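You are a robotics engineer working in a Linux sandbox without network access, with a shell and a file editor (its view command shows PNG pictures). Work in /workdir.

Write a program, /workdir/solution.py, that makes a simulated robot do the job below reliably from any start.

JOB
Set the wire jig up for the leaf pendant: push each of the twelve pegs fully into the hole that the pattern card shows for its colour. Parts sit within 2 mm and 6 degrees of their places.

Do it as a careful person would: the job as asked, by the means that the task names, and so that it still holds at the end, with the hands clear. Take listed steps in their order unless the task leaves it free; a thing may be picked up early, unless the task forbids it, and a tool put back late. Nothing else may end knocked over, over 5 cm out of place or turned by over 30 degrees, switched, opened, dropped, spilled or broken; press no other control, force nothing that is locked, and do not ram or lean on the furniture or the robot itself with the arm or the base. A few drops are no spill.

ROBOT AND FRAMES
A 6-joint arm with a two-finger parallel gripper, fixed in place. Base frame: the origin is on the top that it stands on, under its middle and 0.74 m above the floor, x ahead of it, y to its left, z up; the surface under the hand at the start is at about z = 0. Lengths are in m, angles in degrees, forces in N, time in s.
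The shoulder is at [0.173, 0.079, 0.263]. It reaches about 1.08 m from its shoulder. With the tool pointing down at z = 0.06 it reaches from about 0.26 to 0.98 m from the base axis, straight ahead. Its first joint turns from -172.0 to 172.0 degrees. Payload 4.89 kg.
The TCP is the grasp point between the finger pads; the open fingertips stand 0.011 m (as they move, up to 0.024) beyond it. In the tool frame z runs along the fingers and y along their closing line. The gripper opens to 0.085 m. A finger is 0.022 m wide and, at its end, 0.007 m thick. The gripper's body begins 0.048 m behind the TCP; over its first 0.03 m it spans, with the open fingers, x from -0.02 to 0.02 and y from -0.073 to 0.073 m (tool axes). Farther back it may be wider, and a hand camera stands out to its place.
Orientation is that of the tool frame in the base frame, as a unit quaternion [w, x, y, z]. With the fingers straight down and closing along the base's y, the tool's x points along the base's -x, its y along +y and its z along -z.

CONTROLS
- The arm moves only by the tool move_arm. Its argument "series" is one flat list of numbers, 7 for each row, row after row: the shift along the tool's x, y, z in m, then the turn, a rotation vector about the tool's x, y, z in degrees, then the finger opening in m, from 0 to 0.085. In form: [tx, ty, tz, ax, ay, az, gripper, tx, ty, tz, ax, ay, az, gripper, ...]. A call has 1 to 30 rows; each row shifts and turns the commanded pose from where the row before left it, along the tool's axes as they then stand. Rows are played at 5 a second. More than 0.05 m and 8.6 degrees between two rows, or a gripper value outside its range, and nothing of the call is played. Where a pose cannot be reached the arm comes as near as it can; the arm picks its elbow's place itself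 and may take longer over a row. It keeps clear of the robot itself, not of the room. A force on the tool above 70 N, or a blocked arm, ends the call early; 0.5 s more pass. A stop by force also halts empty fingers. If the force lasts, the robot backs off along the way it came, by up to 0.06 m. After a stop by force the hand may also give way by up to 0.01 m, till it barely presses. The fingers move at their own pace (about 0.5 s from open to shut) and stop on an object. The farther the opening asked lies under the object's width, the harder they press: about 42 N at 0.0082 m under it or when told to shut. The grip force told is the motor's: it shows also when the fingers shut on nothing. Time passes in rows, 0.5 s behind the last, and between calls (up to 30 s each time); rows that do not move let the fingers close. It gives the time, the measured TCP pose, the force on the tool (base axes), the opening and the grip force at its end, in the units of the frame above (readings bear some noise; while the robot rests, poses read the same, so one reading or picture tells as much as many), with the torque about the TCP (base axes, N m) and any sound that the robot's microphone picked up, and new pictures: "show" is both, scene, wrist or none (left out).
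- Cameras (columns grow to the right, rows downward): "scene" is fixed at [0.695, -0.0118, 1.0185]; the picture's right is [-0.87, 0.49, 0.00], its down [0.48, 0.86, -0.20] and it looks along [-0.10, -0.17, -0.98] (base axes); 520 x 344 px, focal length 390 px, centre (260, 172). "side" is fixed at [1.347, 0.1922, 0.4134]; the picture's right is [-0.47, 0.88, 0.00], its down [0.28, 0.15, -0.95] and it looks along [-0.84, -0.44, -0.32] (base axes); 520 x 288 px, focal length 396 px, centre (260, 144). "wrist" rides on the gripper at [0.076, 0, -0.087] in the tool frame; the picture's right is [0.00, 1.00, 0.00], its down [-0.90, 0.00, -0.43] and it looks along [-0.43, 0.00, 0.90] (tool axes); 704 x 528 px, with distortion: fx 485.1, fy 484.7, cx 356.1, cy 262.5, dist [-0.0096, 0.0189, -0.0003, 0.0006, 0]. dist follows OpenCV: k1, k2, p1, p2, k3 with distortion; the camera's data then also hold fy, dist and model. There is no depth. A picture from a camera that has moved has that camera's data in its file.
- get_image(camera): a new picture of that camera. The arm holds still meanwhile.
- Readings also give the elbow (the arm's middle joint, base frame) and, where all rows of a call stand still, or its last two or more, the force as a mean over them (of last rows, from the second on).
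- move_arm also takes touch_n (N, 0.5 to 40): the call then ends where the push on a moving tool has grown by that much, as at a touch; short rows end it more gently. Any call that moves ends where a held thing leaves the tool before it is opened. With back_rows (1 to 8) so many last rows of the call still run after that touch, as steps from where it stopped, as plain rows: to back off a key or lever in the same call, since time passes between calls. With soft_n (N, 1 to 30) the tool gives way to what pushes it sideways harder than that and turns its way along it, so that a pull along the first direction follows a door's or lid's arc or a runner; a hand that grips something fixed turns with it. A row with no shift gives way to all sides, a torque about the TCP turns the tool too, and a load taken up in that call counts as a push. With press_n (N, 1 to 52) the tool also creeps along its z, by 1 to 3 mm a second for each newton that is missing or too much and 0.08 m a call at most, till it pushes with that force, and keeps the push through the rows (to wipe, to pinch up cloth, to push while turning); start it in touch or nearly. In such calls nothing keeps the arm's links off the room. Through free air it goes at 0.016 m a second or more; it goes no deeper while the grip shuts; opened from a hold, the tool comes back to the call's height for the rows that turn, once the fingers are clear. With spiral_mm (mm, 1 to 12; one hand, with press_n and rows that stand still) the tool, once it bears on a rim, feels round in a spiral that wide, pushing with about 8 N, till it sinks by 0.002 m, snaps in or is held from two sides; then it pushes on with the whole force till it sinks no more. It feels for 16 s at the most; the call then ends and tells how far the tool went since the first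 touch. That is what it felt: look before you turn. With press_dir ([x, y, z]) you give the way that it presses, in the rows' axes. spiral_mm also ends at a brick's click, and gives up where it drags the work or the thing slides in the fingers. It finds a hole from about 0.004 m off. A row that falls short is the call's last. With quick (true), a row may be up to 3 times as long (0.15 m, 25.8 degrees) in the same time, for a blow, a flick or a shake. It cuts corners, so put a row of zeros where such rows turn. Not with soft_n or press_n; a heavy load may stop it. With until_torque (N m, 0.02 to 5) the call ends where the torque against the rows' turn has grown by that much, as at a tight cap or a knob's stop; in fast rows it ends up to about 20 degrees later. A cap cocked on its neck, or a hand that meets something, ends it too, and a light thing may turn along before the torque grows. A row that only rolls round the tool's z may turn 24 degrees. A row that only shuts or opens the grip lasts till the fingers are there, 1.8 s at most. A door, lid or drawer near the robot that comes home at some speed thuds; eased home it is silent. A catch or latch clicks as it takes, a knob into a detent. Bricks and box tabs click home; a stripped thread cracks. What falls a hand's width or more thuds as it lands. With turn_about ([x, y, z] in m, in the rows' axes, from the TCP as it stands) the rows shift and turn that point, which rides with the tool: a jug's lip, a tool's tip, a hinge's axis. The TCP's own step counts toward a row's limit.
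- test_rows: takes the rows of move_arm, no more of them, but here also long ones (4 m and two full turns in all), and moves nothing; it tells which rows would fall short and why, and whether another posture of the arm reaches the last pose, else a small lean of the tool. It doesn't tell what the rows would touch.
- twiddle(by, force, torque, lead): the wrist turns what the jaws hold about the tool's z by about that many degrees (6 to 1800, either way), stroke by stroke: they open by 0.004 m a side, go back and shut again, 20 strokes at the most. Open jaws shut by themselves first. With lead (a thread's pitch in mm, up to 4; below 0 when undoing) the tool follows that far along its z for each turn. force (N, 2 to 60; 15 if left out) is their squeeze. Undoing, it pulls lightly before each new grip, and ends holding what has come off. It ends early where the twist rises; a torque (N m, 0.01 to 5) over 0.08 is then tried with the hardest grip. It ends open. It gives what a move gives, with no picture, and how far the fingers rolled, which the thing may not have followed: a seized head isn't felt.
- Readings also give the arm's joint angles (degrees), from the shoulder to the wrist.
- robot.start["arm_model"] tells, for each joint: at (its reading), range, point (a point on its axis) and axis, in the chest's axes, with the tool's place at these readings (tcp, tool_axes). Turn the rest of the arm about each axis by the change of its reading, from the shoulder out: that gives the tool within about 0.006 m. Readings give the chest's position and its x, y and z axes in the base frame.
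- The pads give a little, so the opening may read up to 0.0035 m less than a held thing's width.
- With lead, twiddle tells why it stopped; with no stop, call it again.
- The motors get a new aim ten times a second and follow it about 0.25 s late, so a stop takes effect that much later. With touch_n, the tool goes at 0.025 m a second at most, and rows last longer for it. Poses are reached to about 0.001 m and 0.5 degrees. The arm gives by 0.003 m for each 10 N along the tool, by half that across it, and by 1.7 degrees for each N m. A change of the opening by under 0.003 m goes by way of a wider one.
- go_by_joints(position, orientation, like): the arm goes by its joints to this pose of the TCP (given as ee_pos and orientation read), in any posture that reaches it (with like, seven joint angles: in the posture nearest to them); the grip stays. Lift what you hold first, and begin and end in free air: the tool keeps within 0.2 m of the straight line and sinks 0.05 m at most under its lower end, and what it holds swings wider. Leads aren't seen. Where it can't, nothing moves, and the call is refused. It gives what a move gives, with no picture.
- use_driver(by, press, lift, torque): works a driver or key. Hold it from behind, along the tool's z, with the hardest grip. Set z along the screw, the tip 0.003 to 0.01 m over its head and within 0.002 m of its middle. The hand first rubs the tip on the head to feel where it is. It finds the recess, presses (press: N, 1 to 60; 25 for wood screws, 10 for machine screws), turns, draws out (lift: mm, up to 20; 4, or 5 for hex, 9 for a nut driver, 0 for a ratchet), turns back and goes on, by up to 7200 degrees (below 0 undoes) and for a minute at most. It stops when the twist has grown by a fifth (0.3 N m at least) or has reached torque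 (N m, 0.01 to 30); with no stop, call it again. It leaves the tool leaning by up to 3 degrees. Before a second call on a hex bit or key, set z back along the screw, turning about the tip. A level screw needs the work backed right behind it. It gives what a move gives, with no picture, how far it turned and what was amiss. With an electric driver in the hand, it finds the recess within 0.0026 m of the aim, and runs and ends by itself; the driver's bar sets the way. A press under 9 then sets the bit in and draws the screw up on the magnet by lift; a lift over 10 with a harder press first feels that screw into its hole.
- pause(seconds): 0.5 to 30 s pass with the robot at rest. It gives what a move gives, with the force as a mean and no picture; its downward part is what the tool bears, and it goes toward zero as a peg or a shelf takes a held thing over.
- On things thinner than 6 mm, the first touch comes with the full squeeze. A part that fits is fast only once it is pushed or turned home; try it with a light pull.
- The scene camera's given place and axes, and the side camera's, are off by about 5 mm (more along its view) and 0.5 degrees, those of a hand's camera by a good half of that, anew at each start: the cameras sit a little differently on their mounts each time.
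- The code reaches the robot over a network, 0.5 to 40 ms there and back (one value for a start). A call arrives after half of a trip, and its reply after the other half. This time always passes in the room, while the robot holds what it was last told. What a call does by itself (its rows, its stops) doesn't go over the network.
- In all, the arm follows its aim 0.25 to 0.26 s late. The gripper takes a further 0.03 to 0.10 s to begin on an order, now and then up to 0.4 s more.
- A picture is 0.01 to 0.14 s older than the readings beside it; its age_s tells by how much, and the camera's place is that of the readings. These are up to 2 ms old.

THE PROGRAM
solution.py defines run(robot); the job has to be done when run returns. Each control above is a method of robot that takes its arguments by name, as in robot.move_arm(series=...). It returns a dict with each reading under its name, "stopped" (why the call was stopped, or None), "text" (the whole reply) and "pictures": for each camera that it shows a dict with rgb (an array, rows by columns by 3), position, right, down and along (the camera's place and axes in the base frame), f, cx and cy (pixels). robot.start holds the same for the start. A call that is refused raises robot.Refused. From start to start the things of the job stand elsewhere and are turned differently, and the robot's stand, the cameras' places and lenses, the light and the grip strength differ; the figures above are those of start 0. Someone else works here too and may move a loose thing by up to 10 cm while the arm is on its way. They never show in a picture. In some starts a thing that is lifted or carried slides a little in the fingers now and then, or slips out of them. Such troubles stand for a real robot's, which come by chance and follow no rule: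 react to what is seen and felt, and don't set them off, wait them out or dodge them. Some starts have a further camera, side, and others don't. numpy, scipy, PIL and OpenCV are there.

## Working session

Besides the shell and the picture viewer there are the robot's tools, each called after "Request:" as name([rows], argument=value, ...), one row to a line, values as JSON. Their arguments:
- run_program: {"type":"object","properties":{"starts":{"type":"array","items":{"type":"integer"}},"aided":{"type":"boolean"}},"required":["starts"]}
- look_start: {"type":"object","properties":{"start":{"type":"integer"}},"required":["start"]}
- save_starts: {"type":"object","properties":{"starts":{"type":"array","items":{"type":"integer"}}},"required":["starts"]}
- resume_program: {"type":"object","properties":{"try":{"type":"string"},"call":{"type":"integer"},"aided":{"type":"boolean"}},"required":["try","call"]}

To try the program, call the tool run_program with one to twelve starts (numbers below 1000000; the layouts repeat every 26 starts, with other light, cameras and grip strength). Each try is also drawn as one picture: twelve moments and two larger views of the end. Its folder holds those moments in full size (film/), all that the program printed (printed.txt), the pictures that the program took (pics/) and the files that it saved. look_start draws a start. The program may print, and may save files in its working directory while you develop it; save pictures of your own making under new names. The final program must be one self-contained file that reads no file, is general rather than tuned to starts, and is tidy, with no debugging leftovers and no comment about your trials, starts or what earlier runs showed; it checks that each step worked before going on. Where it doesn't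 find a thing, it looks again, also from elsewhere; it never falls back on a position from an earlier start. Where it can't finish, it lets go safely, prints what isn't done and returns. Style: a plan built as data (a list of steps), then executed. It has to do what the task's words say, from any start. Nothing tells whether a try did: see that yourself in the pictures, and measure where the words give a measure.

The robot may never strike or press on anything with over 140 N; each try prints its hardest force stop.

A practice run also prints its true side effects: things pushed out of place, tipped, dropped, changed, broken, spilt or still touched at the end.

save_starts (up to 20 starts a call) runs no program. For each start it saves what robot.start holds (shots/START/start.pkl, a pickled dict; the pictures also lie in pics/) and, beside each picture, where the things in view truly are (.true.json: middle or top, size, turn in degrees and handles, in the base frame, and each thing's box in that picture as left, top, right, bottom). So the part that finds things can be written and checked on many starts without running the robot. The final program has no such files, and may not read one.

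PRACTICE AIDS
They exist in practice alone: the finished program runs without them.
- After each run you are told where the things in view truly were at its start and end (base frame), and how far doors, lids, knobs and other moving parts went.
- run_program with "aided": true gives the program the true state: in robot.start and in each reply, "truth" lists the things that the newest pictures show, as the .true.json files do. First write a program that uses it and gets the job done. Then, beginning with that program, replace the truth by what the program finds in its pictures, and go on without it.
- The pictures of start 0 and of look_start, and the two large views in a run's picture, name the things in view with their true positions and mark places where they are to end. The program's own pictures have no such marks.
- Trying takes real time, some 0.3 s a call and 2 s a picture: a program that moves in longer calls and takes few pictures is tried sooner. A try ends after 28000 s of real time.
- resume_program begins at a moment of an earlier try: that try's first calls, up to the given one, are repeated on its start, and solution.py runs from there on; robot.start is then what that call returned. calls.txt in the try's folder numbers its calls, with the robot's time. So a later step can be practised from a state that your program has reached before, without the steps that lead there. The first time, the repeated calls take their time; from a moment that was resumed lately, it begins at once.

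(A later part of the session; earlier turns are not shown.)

```bash
cd /workdir; cat src/10_core.py src/20_solids.py src/30_view.py
```

```text
"""Sets a wire jig up: every peg goes into the hole that the pattern card shows for its colour.

The hand camera is calibrated on the jig's grid of holes, the card is read, and a plan is made
with one step for each marked hole. A step finds a peg of the right colour, turns it pin-down
by regrasping if need be, pushes it home and checks it.

Lengths are in metres and angles in degrees. A tool pose is a position and a rotation matrix.
"""
import copy
import itertools
from dataclasses import dataclass, field, replace
from functools import cached_property

import cv2
import numpy as np
from scipy.optimize import least_squares
from scipy.spatial import KDTree
from scipy.spatial.transform import Rotation

MM = 0.001
UP = np.array([0.0, 0.0, 1.0])

# Pegs: a coloured head on a steel pin.
PEG_COUNT = 12
HEAD_RADIUS = {"green": 15 * MM, "blue": 11 * MM, "red": 8 * MM, "yellow": 6 * MM}
HEAD_HALF, ROUNDING = 10 * MM, 0.3 * MM
PIN_LENGTH, PIN_RADIUS = 11 * MM, 2.5 * MM

# The jig. Its frame lies on the table under the middle hole, x along the letters, y along the numbers.
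COLUMNS, ROWS, PITCH = "ABCDEFGHJKL", 9, 16 * MM
PLATE_TOP, BOARD_TOP = 27 * MM, 16 * MM
PLATE = np.array([[-105, -90], [95, 80]]) * MM
BOARD = np.array([[-120, -92], [110, 82]]) * MM
LABEL_STRIPS = np.array([[[-103, -72], [-90, 72]], [[-88, -88], [88, -75]]]) * MM
GRID = np.array([(i - len(COLUMNS) // 2, j - ROWS // 2) for j in range(ROWS) for i in range(len(COLUMNS))])
HOLE_NAMES = [f"{letter}{j + 1}" for j in range(ROWS) for letter in COLUMNS]

# The other things on the table.
HOLDER = np.array([90, 150, 22]) * MM
HOLDER_HOLES = np.array([(x, y, 22) for x in (-24, 24) for y in (-50, 0, 50)]) * MM
HOLDER_TOP = np.array([(x, y, 1) for x in np.linspace(-0.45, 0.45, 7) for y in np.linspace(-0.47, 0.47, 11)]) * HOLDER
REEL_RADIUS, REEL_TOP = 28 * MM, 30 * MM
CARD_LENGTH = 0.31

# The gripper, and the room that it is given.
FULL_OPENING, PAD_HALF = 85 * MM, 11 * MM
GRASP_PLAY = np.array([13, 9, 6]) * MM
RELEASE, PUSH_ROOM, HOVER = 8 * MM, 2 * MM, 60 * MM
STEEPEST = 56
PUSH = 10
ROUNDS = 4

# The hand camera on its mount, in the tool frame.
CAMERA_PLACE = np.array([76.4, 0.0, -86.4]) * MM
CAMERA_AXES = Rotation.from_euler("zy", [90, -25.5], degrees=True).as_matrix()


class Trouble(Exception):
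    """Something did not go as planned."""


# ---------------------------------------------------------------- geometry

def unit(v):
    return v / np.maximum(np.linalg.norm(v, axis=-1, keepdims=True), 1e-12)


def dot(a, b):
    return np.sum(a * b, axis=-1)


def norm(v):
    return np.sqrt(dot(v, v))


def angle(a, b):
    return np.degrees(np.arccos(np.clip(dot(unit(a), unit(b)), -1, 1)))


def heading(degrees):
    t = np.radians(degrees)
    return np.stack([np.cos(t), np.sin(t), np.zeros_like(t)], -1)


def turn(axis, degrees):
    return Rotation.from_rotvec(unit(np.asarray(axis, float)) * np.radians(degrees)).as_matrix()


def apply(rotation, v):
    return np.einsum("...ij,...j->...i", rotation, v)


def combinations(*values):
    """Every combination of the values, as one flat array for each list."""
    return [a.ravel() for a in np.meshgrid(*values, indexing="ij")]


@dataclass
class Frame:
    origin: np.ndarray
    axes: np.ndarray

    @classmethod
    def level(cls, x, y, yaw):
        return cls(np.array([x, y, 0.0]), turn(UP, yaw))

    @property
    def yaw(self):
        return np.degrees(np.arctan2(self.axes[1, 0], self.axes[0, 0]))

    def world(self, local):
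        return self.origin + np.asarray(local) @ self.axes.T

    def local(self, world):
        return (world - self.origin) @ self.axes


BASE = Frame(np.zeros(3), np.eye(3))


def hole_places(jig):
    return jig.world(np.c_[GRID * PITCH, np.full(len(GRID), PLATE_TOP)])


class Kinematics:
    """Closed-form joint angles of the arm, in the elbow-up posture that it starts in."""

    def __init__(self, start):
        model, chest = start["arm_model"], np.array(start["chest position"])
        points, tcp = np.array(model["point"]) + chest, np.array(model["tcp"]) + chest
        across, along = np.array(model["axis"][1]), np.array(model["tool_axes"][2])
        self.base = points[0]
        self.hand = (tcp - points[5]) @ along
        wrist = tcp - self.hand * along
        self.offset = (wrist - self.base) @ across
        plane = np.array([np.cross(across, UP), UP])
        chain = (np.array([points[1], points[3], points[4], wrist]) - self.base) @ plane.T
        self.shoulder = chain[0]
        self.upper, self.fore, self.link = norm(np.diff(chain, axis=0))
        self.ranges = np.delete(np.array(model["range"]), 2, axis=0)

    def wrist(self, position, along):
        """The wrist centre, the axis of the arm's hinges and the axis of the fifth joint."""
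        centre = position - self.hand * along
        d = centre - self.base
        swing = np.arctan2(d[..., 1], d[..., 0]) - np.arcsin(np.clip(self.offset / norm(d[..., :2]), -1, 1))
        across = heading(np.degrees(swing) + 90)
        return centre, across, unit(np.cross(across, along))

    def joints(self, position, rotation):
        along, side = rotation[..., 2], rotation[..., 0]
        centre, across, fifth = self.wrist(position, along)
        out = np.cross(across, UP)
        reach = centre + self.link * fifth - self.base
        dx, dz = dot(reach, out) - self.shoulder[0], reach[..., 2] - self.shoulder[1]
        bend = (dx ** 2 + dz ** 2 - self.upper ** 2 - self.fore ** 2) / (2 * self.upper * self.fore)
        elbow = np.arccos(np.clip(bend, -1, 1))
        lift = np.arctan2(dx, dz) - np.arctan2(self.fore * np.sin(elbow), self.upper + self.fore * np.cos(elbow))
        pitch = lift + elbow - np.arctan2(-dot(fifth, out), -fifth[..., 2]) + np.pi / 2
        roll = np.arctan2(dot(np.cross(fifth, side), along), dot(fifth, side))
        return np.degrees(np.stack([np.arctan2(out[..., 1], out[..., 0]), lift, elbow, pitch,
                                    np.arccos(np.clip(dot(across, along), -1, 1)), roll], -1))

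    def reaches(self, position, rotation, slack=0.0):
        q = self.joints(position, rotation)
        margin = np.array([5, 5, 8, 5, 5, 10]) + slack
        inside = ((q > self.ranges[:, 0] + margin) & (q < self.ranges[:, 1] - margin)).all(-1)
        return inside & (np.abs(q[..., 4] - 90) < 62) & (q[..., 2] < 150) & (q[..., 0] > -104 + slack)

    def orient(self, position, along, roll):
        """The tool's rotation that has the fingers along a direction and the last joint at roll."""
        fifth, t = self.wrist(position, along)[2], np.radians(roll)[..., None]
        side = fifth * np.cos(t) + np.cross(along, fifth) * np.sin(t)
        return np.stack([side, np.cross(along, side), along], -1)

    def between(self, start, goal, share):
        """Poses on the straight way from start to goal; the last joint never passes its stop."""
        t = np.asarray(share)[:, None]
        position = (1 - t) * start[0] + t * goal[0]
        roll = (1 - t[:, 0]) * self.joints(*start)[5] + t[:, 0] * self.joints(*goal)[5]
        return position, self.orient(position, unit((1 - t) * start[1][:, 2] + t * goal[1][:, 2]), roll)


# ---------------------------------------------------------------- solids

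@dataclass
class Box:
    frame: Frame
    half: np.ndarray

    @classmethod
    def spanning(cls, frame, low, high):
        low, high = np.asarray(low, float), np.asarray(high, float)
        return cls(Frame(frame.world((low + high) / 2), frame.axes), (high - low) / 2)

    def distance(self, points):
        outside = np.abs(self.frame.local(points)) - self.half
        return norm(np.maximum(outside, 0)) + np.minimum(outside.max(-1), 0)

    def hides(self, eye, points):
        start, way = self.frame.local(eye), (points - eye) @ self.frame.axes
        way = np.where(np.abs(way) < 1e-9, 1e-9, way)
        a, b = (-self.half - start) / way, (self.half - start) / way
        enter, leave = np.minimum(a, b).max(-1), np.maximum(a, b).min(-1)
        return (enter < leave) & (enter < 1) & (leave > 0)


def cylinder_distance(points, centre, axis, radius, half):
    offset = points - centre
    along = dot(offset, axis)
    a, b = np.abs(along) - half, np.sqrt(np.maximum(dot(offset, offset) - along ** 2, 0)) - radius
    return np.hypot(np.maximum(a, 0), np.maximum(b, 0)) + np.minimum(np.maximum(a, b), 0)


@dataclass
class Drum:
    """An upright cylinder."""
    centre: np.ndarray
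    radius: float
    half: float

    def distance(self, points):
        return cylinder_distance(points, self.centre, UP, self.radius, self.half)


@dataclass(eq=False)
class Peg:
    """centre is the middle of the head; axis points from the head to the pin."""
    colour: str
    centre: np.ndarray
    axis: np.ndarray
    misfit: float = 0.0
    support: float = 0.0
    pin_known: bool = True

    @property
    def radius(self):
        return HEAD_RADIUS[self.colour]

    @property
    def tip(self):
        return self.centre + (HEAD_HALF + PIN_LENGTH) * self.axis

    @property
    def tilt(self):
        return angle(self.axis, -UP)

    @property
    def lowest(self):
        rim = self.centre[2] - HEAD_HALF * abs(self.axis[2]) - self.radius * norm(self.axis[:2])
        return min(rim, self.tip[2] - PIN_RADIUS * norm(self.axis[:2]))

    def distance(self, points):
        pin = self.centre + (HEAD_HALF + PIN_LENGTH / 2) * self.axis
        return np.minimum(cylinder_distance(points, self.centre, self.axis, self.radius, HEAD_HALF),
                          cylinder_distance(points, pin, self.axis, PIN_RADIUS, PIN_LENGTH / 2))

    def hides(self, eye, points):
        way = unit(points - eye)
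        closest = np.minimum(dot(self.centre - eye, way), norm(points - eye))
        probes = eye[..., None, :] + way[..., None, :] * (closest[..., None] + np.linspace(-12, 0, 4) * MM)[..., None]
        return (cylinder_distance(probes, self.centre, self.axis, self.radius, HEAD_HALF) < 0.5 * MM).any(-1)

    def seen_from(self, frame):
        return replace(self, centre=frame.local(self.centre), axis=self.axis @ frame.axes)

    def placed_by(self, frame):
        return replace(self, centre=frame.world(self.centre), axis=frame.axes @ self.axis)


def fingertip(opening):
    """How far the fingertips stand beyond the TCP."""
    return np.interp(opening / MM, [12, 20, 30, 40, 60, 85], [24.3, 24.1, 23.4, 22.7, 18.9, 10.9]) * MM


def finger_points(opening):
    """Points on the outside of both fingers, in the tool frame, each with its radius."""
    gap, tip = opening / MM / 2, fingertip(opening) / MM
    pad = [(x, gap + y, tip - z, 0) for x in (-11, -5.5, 0, 5.5, 11) for y in (0, 3.5, 7) for z in (0, 5, 10, 16, 23, 30, 37)
           if abs(x) == 11 or y == 0 or z == 0]
    back = [(x * (8 + 6 * t), gap + 13.5 + 18.5 * t, tip - 6 - 40 * t, 0) for x in (-1, 0, 1) for t in np.linspace(0, 1, 7)]
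    links = [(x, y0 + t * (y1 - y0), z0 + t * (z1 - z0), radius)
             for side, y0, z0, y1, z1, radius in [(7, gap + 26, tip - 48, 60, -78, 8), (14, gap + 7, tip - 44, 13, -81, 7)]
             for x in (-side, side) for t in np.linspace(0, 1, 5)]
    one = np.array(pad + back + links) * MM
    return np.vstack([one, one * [1, -1, 1, 1]])


# The palm, the camera with its stalk, the box opposite and the wrist, as spheres in the tool frame.
HAND_SPHERES = np.array([(0, y, -68, 22) for y in (-22, 0, 22)] + [(0, y, -88, 14) for y in (-58, 58)]
                        + [(82, 0, -96, 26), (52, 0, -110, 12), (-43, 0, -100, 31)]
                        + [(0, 0, z, 44) for z in range(-120, -290, -28)]) * MM
ARM_RADIUS = 58 * MM


def arm_spheres(kinematics, position, rotation):
    """Centres of spheres that cover the wrist's housings and the lower forearm."""
    centre, across, fifth = kinematics.wrist(position, rotation[..., 2])
    hinge = centre + kinematics.link * fifth
    forearm = hinge - kinematics.offset * across
    q = np.radians(kinematics.joints(position, rotation))
    slope = (q[..., 1] + q[..., 2])[..., None]
    back = -np.sin(slope) * np.cross(across, UP) - np.cos(slope) * UP
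    return np.stack([(centre + hinge) / 2, hinge, hinge + 0.02 * fifth, (hinge + forearm) / 2, forearm,
                     forearm - 0.02 * across, forearm + 0.08 * back, forearm + 0.16 * back], -2)


def clearance(solids, points, radii=0.0):
    """The least gap between each group of points and the solids."""
    gap = np.full(points.shape[:-2], 1.0)
    if not points.size:
        return gap
    flat = points.reshape(-1, 3)
    low, high = flat.min(0), flat.max(0)
    for solid in solids:
        if solid.distance((low + high) / 2) < norm(high - low) / 2 + np.max(radii) + 0.03:
            gap = np.minimum(gap, (solid.distance(points) - radii).min(-1))
    return gap


def carried(position, rotation, local):
    return position[..., None, :] + local[..., :3] @ np.swapaxes(rotation, -1, -2)


# ---------------------------------------------------------------- pictures

class View:
    """A picture with its camera."""

    def __init__(self, picture):
        self.rgb = np.asarray(picture["rgb"], np.float32)
        self.size = np.array(self.rgb.shape[1::-1])
        self.focal = np.array([picture["f"], picture.get("fy", picture["f"])])
        self.centre = np.array([picture["cx"], picture["cy"]])
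        self.lens = np.asarray(picture.get("dist", np.zeros(5)), float)
        axes = Rotation.from_matrix(np.array([picture["right"], picture["down"], picture["along"]]).T)
        self.given = Frame(np.array(picture["position"], float), axes.as_matrix())
        self.camera = self.given

    def correct(self, mount):
        """Apply the calibrated error of the mount: a shift and a rotation vector in the camera's axes."""
        self.camera = Frame(self.given.world(mount[:3]), self.given.axes @ Rotation.from_rotvec(mount[3:]).as_matrix())

    def project(self, points):
        local = self.camera.local(points)
        x, y = np.moveaxis(np.clip(local[..., :2] / np.maximum(local[..., 2:], 1e-4), -3, 3), -1, 0)
        k1, k2, p1, p2, k3 = self.lens
        r2 = x * x + y * y
        radial = 1 + r2 * (k1 + r2 * (k2 + r2 * k3))
        return self.centre + self.focal * np.stack([x * radial + 2 * p1 * x * y + p2 * (r2 + 2 * x * x),
                                                    y * radial + 2 * p2 * x * y + p1 * (r2 + 2 * y * y)], -1)

    def rays(self, pixels):
        if not len(pixels):
            return np.zeros((0, 3))
        matrix = np.array([[self.focal[0], 0, self.centre[0]], [0, self.focal[1], self.centre[1]], [0, 0, 1]])
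        flat = cv2.undistortPoints(np.asarray(pixels, float).reshape(-1, 1, 2), matrix, self.lens)[:, 0]
        return unit(np.c_[flat, np.ones(len(flat))]) @ self.camera.axes.T

    def at_height(self, pixels, height):
        rays = self.rays(pixels)
        return self.camera.origin + rays * ((height - self.camera.origin[2]) / np.minimum(rays[:, 2], -0.05))[:, None]

    def shows(self, pixels, border=1):
        return ((pixels >= border) & (pixels <= self.size - 1 - border)).all(-1)

    def read(self, image, points, outside=0.0):
        """The image's values where the points appear."""
        pixels = self.project(points).astype(np.float32).reshape(-1, points.shape[-2], 2)
        values = [cv2.remap(image, part, None, cv2.INTER_LINEAR, borderValue=outside)
                  for part in np.array_split(pixels, 1 + len(pixels) // 30000)]
        return np.concatenate(values).reshape(points.shape[:-1] + image.shape[2:])

    def from_above(self, image, frame, corners, height, step, fill=0):
        """The image as it lies on a level plane; columns run along the frame's x, rows along its y."""
        x, y = np.meshgrid(*(np.arange(low, high, step) for low, high in np.transpose(corners)))
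        return self.read(image, frame.world(np.stack([x, y, np.full_like(x, height)], -1)), fill)


@dataclass
class Optics:
    """What calibration found: the mount's error, the colour of white and the table's saturation."""
    mount: np.ndarray
    white: np.ndarray
    table: float = 0.45


class HandView(View):
    """A picture of the calibrated hand camera, sorted into colours."""

    def __init__(self, picture, opening, optics):
        super().__init__(picture)
        self.correct(optics.mount)
        self.opening, self.optics = opening, optics
        self.balanced = cv2.GaussianBlur(self.rgb, (0, 0), 0.8) / optics.white + 4
        rotation = self.given.axes @ CAMERA_AXES.T
        self.tool = Frame(self.given.origin - rotation @ CAMERA_PLACE, rotation)

    @cached_property
    def saturation(self):
        return 1 - self.balanced.min(-1) / self.balanced.max(-1)

    @cached_property
    def masks(self):
        """Each colour's patches, with their edges halfway between the colour and what is round it."""
        r, g, b = np.moveaxis(self.balanced, -1, 0)
        dull = 1 - self.optics.table
        tests = {"red": (np.maximum(g, b) < 0.5 * r, 0.85 * r - g),
                 "green": (np.maximum(r, b) < 0.82 * g, g - 0.85 * r),
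                 "blue": (np.maximum(r, g) < 0.78 * b, b - dull * r),
                 "yellow": ((b < 0.74 * dull * r) & (g > 0.72 * r) & (g < 1.05 * r), dull * r - b)}
        masks = {}
        for colour, (rough, strength) in tests.items():
            rough, strength = (rough & (r + g + b > 45)).astype(np.uint8), np.maximum(strength, 0)
            halfway = (cv2.dilate(strength, np.ones((7, 7))) + cv2.erode(strength, np.ones((7, 7)))) / 2
            masks[colour] = cv2.erode(rough, np.ones((5, 5))) | (cv2.dilate(rough, np.ones((3, 3))) & (strength > halfway))
        return masks

    @cached_property
    def wood(self):
        """One where brown wood is seen."""
        r, g, _ = np.moveaxis(self.balanced, -1, 0)
        return self.uncovered * ((g < 0.755 * r) & (g > 0.5 * r) & (self.saturation > 0.25))

    @cached_property
    def edges(self):
        """For each colour, the distance in pixels to the edge of its patches; below zero inside."""
        edges = {}
        for colour, mask in self.masks.items():
            inside, outside = (cv2.distanceTransform(m, cv2.DIST_L2, cv2.DIST_MASK_PRECISE) for m in (mask, 1 - mask))
            edges[colour] = cv2.GaussianBlur(np.minimum(outside, 99) - inside + mask - 0.5, (0, 0), 0.8)
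        return edges

    @cached_property
    def uncovered(self):
        """One where the fingers do not hide the scene."""
        free = np.ones(self.rgb.shape[:2], np.float32)
        for finger in np.split(self.project(self.tool.world(finger_points(self.opening)[:, :3])), 2):
            cv2.fillConvexPoly(free, cv2.convexHull(finger.astype(np.int32)), 0)
        return cv2.erode(free, np.ones((9, 9)))

    @cached_property
    def open_to(self):
        """For each colour, one where neither a finger nor a peg of another colour can hide it."""
        return {colour: self.uncovered * (sum(self.masks.values()) == mask) for colour, mask in self.masks.items()}

    def sees(self, points, boxes, colour=None):
        seen = self.read(self.open_to[colour] if colour else self.uncovered, points) > 0.5
        for box in boxes:
            seen &= ~box.hides(self.camera.origin, points)
        return seen

    def in_hand(self):
        """The same picture in the tool's frame, for what lies between the pads."""
        view = copy.copy(self)
        view.camera = Frame(self.tool.local(self.camera.origin), self.tool.axes.T @ self.camera.axes)
        view.open_to = dict.fromkeys(HEAD_RADIUS, np.ones_like(self.uncovered))
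        return view


def best_match(image, template, yaws):
    """Score, column, row and yaw at which the turned square template fits the image best."""
    middle, found = (len(template) - 1) / 2, []
    for yaw in yaws:
        matrix = cv2.getRotationMatrix2D((middle, middle), -float(yaw), 1)
        turned = cv2.warpAffine(template, matrix, template.shape, borderMode=cv2.BORDER_REPLICATE)
        _, score, _, place = cv2.minMaxLoc(cv2.matchTemplate(image, turned, cv2.TM_CCOEFF_NORMED))
        found.append((score, place[0] + middle, place[1] + middle, yaw))
    return max(found)
```

```bash
cd /workdir; cat src/40_jig.py src/45_things.py src/50_pegs.py src/55_table.py
```

```text
# ---------------------------------------------------------------- finding the jig

def jig_template(step, half=0.13):
    """How pale the jig looks from above, centred on its middle hole."""
    count = 2 * round(half / step) + 1
    ticks = (np.arange(4 * count) - (4 * count - 1) / 2) * step / 4
    points = np.stack(np.meshgrid(ticks, ticks), -1)
    image = np.full(points.shape[:2], 0.35, np.float32)
    for (low, high), value in [(BOARD, 0.2), (PLATE, 1.0), (LABEL_STRIPS[0], 0.35), (LABEL_STRIPS[1], 0.35)]:
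        image[((points > low) & (points < high)).all(-1)] = value
    nearest = np.clip(np.round(points / PITCH), GRID.min(0), GRID.max(0)) * PITCH
    image[norm(points - nearest) < 3 * MM] = 0.3
    return cv2.resize(image, (count, count), interpolation=cv2.INTER_AREA)


def match_jig(view, frame, corners, step, yaws):
    """The jig's frame within a region of a picture, and how well it fits."""
    pale = view.rgb.min(-1)
    image = view.from_above(pale, frame, corners, PLATE_TOP, step, float(np.median(pale)))
    score, column, row, yaw = best_match(image, jig_template(step), yaws)
    place = frame.world([corners[0][0] + column * step, corners[0][1] + row * step, 0])
    return Frame.level(place[0], place[1], frame.yaw + yaw), score


def search_jig(view):
    """The jig, wherever it stands in the picture and however it is turned."""
    width, height = view.size
    seen = view.at_height([(0, 0), (width, 0), (0, height), (width, height)], PLATE_TOP)[:, :2]
    corners = np.clip([seen.min(0), seen.max(0)], -1.1, 1.1) + [[-0.14], [0.14]]
    return match_jig(view, BASE, corners, 4 * MM, np.arange(0, 360, 3))


def refine_jig(view, jig):
    return match_jig(view, jig, [[-0.165, -0.165], [0.165, 0.165]], 1 * MM, np.arange(-5, 5.1, 0.5))


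def dark_spots(view, widest):
    """Centres of the small round spots that are darker than their surroundings."""
    grey = cv2.GaussianBlur(view.rgb.mean(-1), (0, 0), 0.7)
    around = cv2.morphologyEx(grey, cv2.MORPH_CLOSE, cv2.getStructuringElement(cv2.MORPH_ELLIPSE, (widest, widest)))
    _, _, stats, centres = cv2.connectedComponentsWithStats((grey < 0.82 * around).astype(np.uint8))
    width, height, area = stats[:, 2], stats[:, 3], stats[:, 4]
    return centres[(area > 8) & (np.maximum(width, height) < 0.75 * widest) & (area > 0.6 * width * height)]


def nearest_spots(pixels, spots):
    gaps = norm(pixels[:, None] - spots[None])
    return spots[gaps.argmin(1)], gaps.min(1)


def calibrate(views, guesses):
    """The jig's frame and the camera mount's error that explain the holes in all views."""
    pairs = []
    for view, guess in zip(views, guesses):
        spots = dark_spots(view, 25)
        expected = view.project(hole_places(guess))
        for tolerance in (7, 3, 2):
            seen, gaps = nearest_spots(expected, spots)
            found = gaps < tolerance
            if found.sum() < 40:
                raise Trouble("too few of the jig's holes can be seen")
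            warp = cv2.findHomography(expected[found], seen[found], cv2.LMEDS)[0]
            expected = cv2.perspectiveTransform(expected[None], warp)[0]
        pairs.append((view, found, seen[found]))

    def errors(x):
        holes = hole_places(Frame.level(*x[:3]))
        for view in views:
            view.correct(x[3:])
        return np.concatenate([(view.project(holes[found]) - seen).ravel() for view, found, seen in pairs] + [50 * x[3:]])

    first = np.r_[guesses[0].origin[:2], guesses[0].yaw, np.zeros(6)]
    fit = least_squares(errors, first, loss="soft_l1", f_scale=0.5, x_scale=[MM, MM, 0.1] + [MM] * 6)
    if np.sqrt(np.mean(errors(fit.x) ** 2)) > 1.0:
        raise Trouble("the views of the jig do not agree")
    return Frame.level(*fit.x[:3]), fit.x[3:]


def measure_optics(picture, jig, mount):
    """The plate shows what is white, and the commonest colour round it is the table's."""
    view = HandView(picture, FULL_OPENING, Optics(mount, np.ones(3)))
    white = np.median(view.from_above(view.rgb, jig, PLATE * 0.7, PLATE_TOP, 2 * MM), axis=(0, 1))
    view = HandView(picture, FULL_OPENING, Optics(mount, white / white.mean()))
    r, g, _ = np.moveaxis(view.balanced, -1, 0)
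    return Optics(mount, view.optics.white, np.median(view.saturation[(view.saturation > 0.2) & (g > 0.75 * r)]))


# ---------------------------------------------------------------- the card, the holders and the reels

def card_foot(view, jig):
    """The middle, the direction and the width of the line where the card meets the table."""
    corners, step = np.array([[-0.36, PLATE[1, 1] + 20 * MM], [0.36, 0.26]]), 1 * MM
    pale = view.from_above(view.saturation, jig, corners, 0, step, 1.0) < view.optics.table / 2
    pale = cv2.morphologyEx(pale.astype(np.uint8), cv2.MORPH_OPEN, np.ones((9, 9)))
    columns = np.flatnonzero(pale.any(0))
    edge = corners[0] + np.c_[columns, pale.argmax(0)[columns] - 0.5] * step
    if len(edge) < 200:
        raise Trouble("the card is not in view")
    lines = [np.polyfit(*edge[[i, i + 100]].T, 1) for i in range(0, len(edge) - 100, 5)]
    on_line = max((np.abs(np.polyval(line, edge[:, 0]) - edge[:, 1]) < 1.5 * MM for line in lines), key=np.sum)
    edge = edge[on_line]
    edge = max(np.split(edge, 1 + np.flatnonzero(np.diff(edge[:, 0]) > 45 * MM)), key=len)
    line = np.polyfit(*edge.T, 1)
    left, right = (jig.world([u, np.polyval(line, u), 0]) for u in edge[[0, -1], 0])
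    return (left + right) / 2, unit(right - left), norm(right - left)


def read_card(view, jig):
    """The card as a solid, and the colour that it shows for each marked hole."""
    foot, along, width = card_foot(view, jig)
    rays = view.rays(dark_spots(view, 15))
    pitches = np.arange(15, 35, 0.05) * MM

    def lattice(slope):
        """How well the spots form a square lattice if the card stands at this slope."""
        up = turn(along, slope) @ np.cross(UP, along)
        face = Frame(foot, np.stack([along, up, np.cross(along, up)], -1))
        eye, ways = face.local(view.camera.origin), rays @ face.axes
        spots = (eye - ways * eye[2] / ways[:, 2:])[:, :2]
        waves = np.exp(2j * np.pi * spots / pitches[:, None, None]).mean(1)
        best = np.abs(waves).sum(-1).argmax()
        return np.abs(waves[best]).sum(), face, spots, pitches[best], np.angle(waves[best]) / (2 * np.pi)

    _, face, spots, pitch, phase = max(map(lattice, np.arange(45, 85, 0.5)), key=lambda fit: fit[0])
    nodes = np.round(spots / pitch - phase)
    dots = {tuple(node) for node in nodes[norm(spots / pitch - phase - nodes) < 0.12]}
    middles = np.round(np.median(nodes, axis=0)) + GRID
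    counts = np.array([sum(tuple(node) in dots for node in GRID + middle) for middle in middles])
    middle, (second, best) = middles[counts.argmax()], np.sort(counts)[-2:]
    if best < 0.8 * len(GRID) or best - second < 4:
        raise Trouble("the card's grid is not clear")
    ring = face.world(np.c_[(GRID + middle + phase) * pitch, np.zeros(len(GRID))][:, None]
                      + 0.22 * pitch * heading(np.arange(0, 360, 30)))
    pattern = {name: colour for colour, mask in view.masks.items()
               for name, share in zip(HOLE_NAMES, view.read(mask, ring).mean(-1)) if share > 0.6}
    return Box.spanning(face, [-width / 2, 0, -0.15], [width / 2, CARD_LENGTH, 1.5 * MM]), pattern


def holder_box(frame):
    return Box.spanning(frame, HOLDER * [-0.5, -0.5, 0], HOLDER * [0.5, 0.5, 1])


def wood_share(views, points):
    """In what share of the views each point looks like brown wood, and whether any view shows it."""
    seen = sum(view.read(view.uncovered, points) for view in views)
    return sum(view.read(view.wood, points) for view in views) / np.maximum(seen, 0.1), seen > 0.5


def find_holders(views, jig):
    """The holders in the views, each found by the six holes in its brown top."""
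    spots = np.vstack([view.at_height(dark_spots(view, 31), HOLDER[2]) for view in views])
    spots = spots[(np.abs(jig.local(spots)[:, :2] - BOARD.mean(0)) > np.diff(BOARD, axis=0) / 2).any(-1)]
    if len(spots):
        spots = spots[wood_share(views, spots[:, None] + 8 * MM * heading(np.arange(0, 360, 30)))[0].mean(-1) > 0.7]
    if len(spots) < 3:
        return []
    index, hole, yaw = combinations(range(len(spots)), range(3), np.arange(0, 360, 2))
    rotations = Rotation.from_euler("z", yaw, degrees=True).as_matrix()
    origins = spots[index] - apply(rotations, HOLDER_HOLES[hole])
    holes = carried(origins, rotations, HOLDER_HOLES)
    gaps, nearest = KDTree(spots).query(holes)
    score = np.maximum(1 - (gaps / (4 * MM)) ** 2, 0).sum(-1)
    holders = []
    for i in np.argsort(-score)[:np.sum(score > 3.2)]:
        if any(holder.distance(origins[i]) < HOLDER[0] / 2 - 5 * MM for holder in holders):
            continue
        share, seen = wood_share(views, carried(origins[i], rotations[i], HOLDER_TOP)[None])
        if seen.mean() > 0.9 and share.mean() > 0.75:
            found = gaps[i] < 4 * MM
            fit = least_squares(lambda x: (Frame.level(*x).world(HOLDER_HOLES[found]) - spots[nearest[i, found]]).ravel(),
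                                [*origins[i, :2], yaw[i]])
            holders.append(holder_box(Frame.level(*fit.x)))
    return holders


def find_reels(views, card):
    """The wire reels, known by the label inside their coloured rim."""
    centres = []
    for view, colour in itertools.product(views, ("red", "green", "blue")):
        contours, family = cv2.findContours(view.masks[colour], cv2.RETR_CCOMP, cv2.CHAIN_APPROX_NONE)
        for contour, (*_, parent) in zip(contours, family[0] if contours else []):
            label = view.at_height(contour, REEL_TOP)
            centre, radius = label.mean(0), norm(label - label.mean(0))
            if (parent >= 0 and 0.4 * REEL_RADIUS < radius.min() and radius.max() < 0.9 * REEL_RADIUS
                    and not card.hides(view.camera.origin, centre) and all(norm(centre - c) > REEL_RADIUS for c in centres)):
                centres.append(centre)
    return [Drum(centre * [1, 1, 0.5], REEL_RADIUS + 1 * MM, REEL_TOP / 2) for centre in centres]


# ---------------------------------------------------------------- finding pegs
# A peg's pose is five numbers: the middle of the head, then the heading and the slope of the axis in radians.

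def pose_axis(poses):
    swing, slope = poses[..., 3], poses[..., 4]
    return np.stack([np.cos(swing) * np.cos(slope), np.sin(swing) * np.cos(slope), np.sin(slope)], -1)


def outline(centre, axis, radius, eye):
    """Points round the silhouette of a head: the near rim, the far rim and both sides."""
    radius, half = radius - ROUNDING, HEAD_HALF - ROUNDING
    offset = eye - centre
    along = dot(offset, axis)[..., None]
    toward = offset - along * axis
    spread = np.arccos(np.minimum(radius / np.maximum(norm(toward), 1e-9), 1))[..., None]
    rim, side = np.linspace(-1, 1, 12), np.linspace(-0.6, 0.6, 4)
    around = np.concatenate([np.pi + (np.pi - spread) * rim, spread * rim, spread + 0 * side, -spread + 0 * side], -1)
    level = np.where(spread > 0, np.r_[np.ones(12), -np.ones(12), side, side], 1) * np.sign(along)
    toward, axis = unit(toward)[..., None, :], axis[..., None, :]
    return (centre[..., None, :] + half * level[..., None] * axis
            + radius * (np.cos(around)[..., None] * toward + np.sin(around)[..., None] * np.cross(axis, toward)))


def edge_gaps(views, colour, centre, axis, boxes=None):
    """How far outside the colour's patches the outlines lie; given the boxes, also which points can be seen."""
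    gaps, seen = [], []
    for view in views:
        points = outline(centre, axis, HEAD_RADIUS[colour], view.camera.origin)
        scale = np.abs(view.camera.local(centre)[..., 2:]) / view.focal[0]
        gaps.append(view.read(view.edges[colour], points, 99) * scale)
        if boxes is not None:
            seen.append(view.sees(points, boxes, colour) | (gaps[-1] < -0.5 * MM))
    return np.concatenate(gaps, -1), np.concatenate(seen, -1) if seen else None


def miss(gaps, tolerance=0.8 * MM):
    """Near zero for a point on an edge, near one for a point far from it."""
    return gaps ** 2 / (gaps ** 2 + tolerance ** 2)


def agreement(views, colour, centre, axis, boxes):
    """The mean miss of the visible outline, and how many whole outlines that is."""
    gaps, seen = edge_gaps(views, colour, centre, axis, boxes)
    return (seen * miss(gaps)).sum(-1) / np.maximum(seen.sum(-1), 1), seen.mean(-1) * len(views)


def fit_poses(views, colour, poses, free, boxes, stiffness=0.0):
    """Move the free parts of many poses at once until their outlines lie on the colour's edges."""
    steps, first = np.array([0.3 * MM] * 3 + [0.02] * 2), poses
    spring = np.ones(5) * stiffness * steps[0] ** 2
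    for tolerance in np.array([4, 4, 3, 2, 1.5, 1, 0.8, 0.8]) * MM:
        gaps, seen = edge_gaps(views, colour, poses[:, :3], pose_axis(poses), boxes)
        nudged = poses[:, None] + np.diag(steps)
        slopes = (edge_gaps(views, colour, nudged[..., :3], pose_axis(nudged))[0] - gaps[:, None]) * free[..., None]
        weighted = slopes * (seen * (1 - miss(gaps, tolerance)) ** 2)[:, None]
        normal = weighted @ np.swapaxes(slopes, 1, 2) + np.diag(spring + (0.1 * MM) ** 2)
        pull = weighted @ gaps[..., None] + (spring * (poses - first) / steps)[..., None]
        poses = poses - steps * np.clip(np.linalg.solve(normal, pull)[..., 0], -12, 12)
    return poses


def refit(views, peg, free, boxes, stiffness=0.0):
    """The peg moved to where the views show it."""
    pose = np.r_[peg.centre, np.arctan2(peg.axis[1], peg.axis[0]), np.arcsin(np.clip(peg.axis[2], -1, 1))]
    poses = fit_poses(views, peg.colour, pose[None], np.array([free]), boxes, stiffness)
    misfit, support = agreement(views, peg.colour, poses[:, :3], pose_axis(poses), boxes)
    return Peg(peg.colour, poses[0, :3], pose_axis(poses)[0], misfit[0], support[0])


def floor_under(points, boxes):
    """The height of the level surface below each point."""
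    floor = np.zeros(points.shape[:-1])
    for box in boxes:
        over = (np.abs(box.frame.local(points)) < box.half)[..., :2].all(-1) & (box.frame.axes[2, 2] > 0.99)
        floor = np.where(over, np.maximum(floor, box.frame.origin[2] + box.half[2]), floor)
    return floor


def first_guesses(views, colour, boxes, region):
    """Poses that could cause the colour's patches (standing, lying or leaning), and their free parts."""
    radius, upright = HEAD_RADIUS[colour], [0, -np.pi / 2]
    states = ([(height, *upright, 1, 1, 0, 0, 0) for height in (HEAD_HALF + PIN_LENGTH, HEAD_HALF)]
              + [(radius, swing, 0, 1, 1, 0, 1, 0) for swing in np.arange(4) * np.pi / 4]
              + [(radius + 8 * MM, swing, -0.7, 1, 1, 1, 1, 1) for swing in np.arange(5) * np.pi / 2.5])
    guesses = {}
    for view in views:
        size = view.focal[0] * radius / view.camera.origin[2]
        depth, pixels = -view.edges[colour] * view.uncovered, []
        while len(pixels) < 80 and depth.max() > 0.4 * size:
            pixels.append(cv2.minMaxLoc(depth)[3])
            cv2.circle(depth, pixels[-1], int(1.3 * size), 0, -1)
        floors = (0, BOARD_TOP, HOLDER[2], PLATE_TOP) if pixels else ()
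        for floor, (number, state) in itertools.product(floors, enumerate(states)):
            centres = view.at_height(pixels, floor + state[0])
            possible = region(centres) & view.sees(centres[None], boxes)[0]
            if floor:
                possible &= np.abs(floor_under(centres, boxes) - floor) < 1 * MM
            for other in views:
                inside = other.read(other.edges[colour], centres[None])[0] < 0.4 * size
                possible &= inside | ~other.sees(centres[None], boxes, colour)[0]
            for centre in centres[possible]:
                guesses.setdefault((number, *np.round(centre / (4 * MM))), np.r_[centre, state[1:]])
    guesses = np.reshape(list(guesses.values()), (-1, 10))
    return guesses[:, :5], guesses[:, 5:]


def pin_contrast(peg, views, boxes):
    """How much greyer or, before white, darker the pin's place is than its sides; None where it is hidden."""
    line = peg.centre + (HEAD_HALF + np.linspace(2.5, 9, 8)[:, None] * MM) * peg.axis
    contrasts = []
    for view in views:
        eye = view.camera.origin
        aside = 4.5 * MM * unit(np.cross(peg.axis, peg.centre - eye))
        points = np.stack([line, line + aside, line - aside])
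        saturation, light = view.read(view.saturation, points), view.read(view.balanced.mean(-1), points, 1)
        sides = np.where(saturation[1:] > 0.15, saturation[1:] - saturation[0], 1 - light[0] / light[1:])
        front = line + PIN_RADIUS * unit(eye - line)
        contrasts += list(np.maximum(sides.min(0), 0)[view.sees(front[None], boxes)[0] & ~peg.hides(eye, front)])
    return np.mean(contrasts) if len(contrasts) > 2 else None


def with_pin(peg, views, boxes):
    """The peg with its axis toward the end that has the pin."""
    ends, evidence = [peg, replace(peg, axis=-peg.axis)], []
    for end in ends:
        contrast = pin_contrast(end, views, boxes)
        impossible = end.tip[2] < -3 * MM or end.lowest > floor_under(end.centre, boxes) + 6 * MM
        evidence.append((0.0 if contrast is None else contrast - 0.06) - impossible)
    return replace(ends[int(np.argmax(evidence))], pin_known=abs(evidence[0] - evidence[1]) > 0.04)


def find_pegs(views, boxes, region, known=()):
    """The pegs within the region that the views show, apart from the known ones."""
    pegs = list(known)
    for colour, radius in HEAD_RADIUS.items():
        poses, free = first_guesses(views, colour, boxes, region)
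        if not len(poses):
            continue
        poses = fit_poses(views, colour, poses, free, boxes)
        centres, axes = poses[:, :3], pose_axis(poses)
        misfit, support = agreement(views, colour, centres, axes, boxes)
        merit = support * (1 - 1.4 * misfit - 0.2 * free[:, 2]) * region(centres)
        inside = [view.read(view.edges[colour], centres[None], 99)[0] < 0 for view in views]
        for i in np.argsort(-merit)[:np.sum(merit > 0.25)]:
            rays = [(view.camera.origin, unit(centres[i] - view.camera.origin)) for view, hit in zip(views, inside) if hit[i]]
            unexplained = any(all(norm(np.cross(peg.centre - eye, way)) > radius + 2 * MM for peg in pegs if peg.colour == colour)
                              for eye, way in rays)
            if unexplained and all(peg.distance(centres[i]) > 0.6 * min(radius, HEAD_HALF) for peg in pegs):
                pegs.append(with_pin(Peg(colour, centres[i], axes[i], misfit[i], support[i]), views, boxes))
    return pegs[len(known):]


# ---------------------------------------------------------------- what is on the table

@dataclass
class Table:
    jig: Frame
    card: Box = None
    holders: list = field(default_factory=list)
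    reels: list = field(default_factory=list)
    loose: list = field(default_factory=list)
    seated: dict = field(default_factory=dict)
    bare: list = field(default_factory=list)

    @property
    def boxes(self):
        jig = [Box.spanning(self.jig, [*low, 0], [*high, top]) for (low, high), top in ((PLATE, PLATE_TOP), (BOARD, BOARD_TOP))]
        return jig + self.holders + ([self.card] if self.card else [])

    @property
    def unseen(self):
        """The space behind the jig that no picture has shown to be free."""
        back = PLATE[1, 1] + 0.04
        spans = [((0.43, back), (1, 1), 0.3), ((-1, back), (-0.43, 1), 0.3)] if self.card else [((-1, back), (1, 1), 0.3)]
        return [Box.spanning(self.jig, [*low, 0], [*high, top]) for low, high, top in spans + [((-1, back + 0.18), (1, 1), 1.5)]]

    def solids(self, but=None):
        return self.boxes + self.unseen + self.reels + [peg for peg in self.loose + list(self.seated.values()) if peg is not but]

    def seat(self, hole, colour):
        """The peg as it stands when it is fully home."""
        return Peg(colour, hole_places(self.jig)[HOLE_NAMES.index(hole)] + HEAD_HALF * UP, -UP)

    def note_holders(self, views):
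        found = find_holders(views, self.jig)
        self.holders = found + [old for old in self.holders if not self.gone(old, views)
                                and all(new.distance(old.frame.origin) > 0.04 for new in found)]

    @staticmethod
    def gone(holder, views):
        share, seen = wood_share(views, holder.frame.world(HOLDER_TOP)[None])
        return seen.sum() > 20 and share[seen].mean() < 0.6

    def note_pegs(self, views, centre, reach):
        """Bring the loose pegs within reach of the centre up to date; gives those that the views show."""
        def region(points):
            return (norm(points - centre) < reach) & (clearance(self.reels, points[:, None]) > 2 * MM)

        def still_there(peg):
            point = peg.centre[None, None]
            lost = [view.sees(point, self.boxes, peg.colour) & (view.read(view.edges[peg.colour], point) > 3) for view in views]
            return not np.any(lost) and all(new.distance(peg.centre) > 3 * MM for new in found)

        found = find_pegs(views, self.boxes, region, list(self.seated.values()))
        self.loose = found + [peg for peg in self.loose if norm(peg.centre - centre) > reach + 0.02 or still_there(peg)]
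        return found

    def note_bare_places(self, views):
        """Places before the jig with nothing but table top all round."""
        places = self.jig.world(np.stack(combinations(np.arange(-0.15, 0.16, 0.05), np.arange(-0.27, -0.14, 0.04), [0]), -1))
        rings = places[:, None] + np.vstack([radius * heading(np.arange(0, 360, 20)) for radius in (0.02, 0.05)])
        plain = sum(view.read(view.uncovered * (np.abs(view.saturation - view.optics.table) < 0.1), rings) for view in views)
        self.bare = list(places[(plain > 0.5).mean(-1) > 0.95]) or self.bare
```

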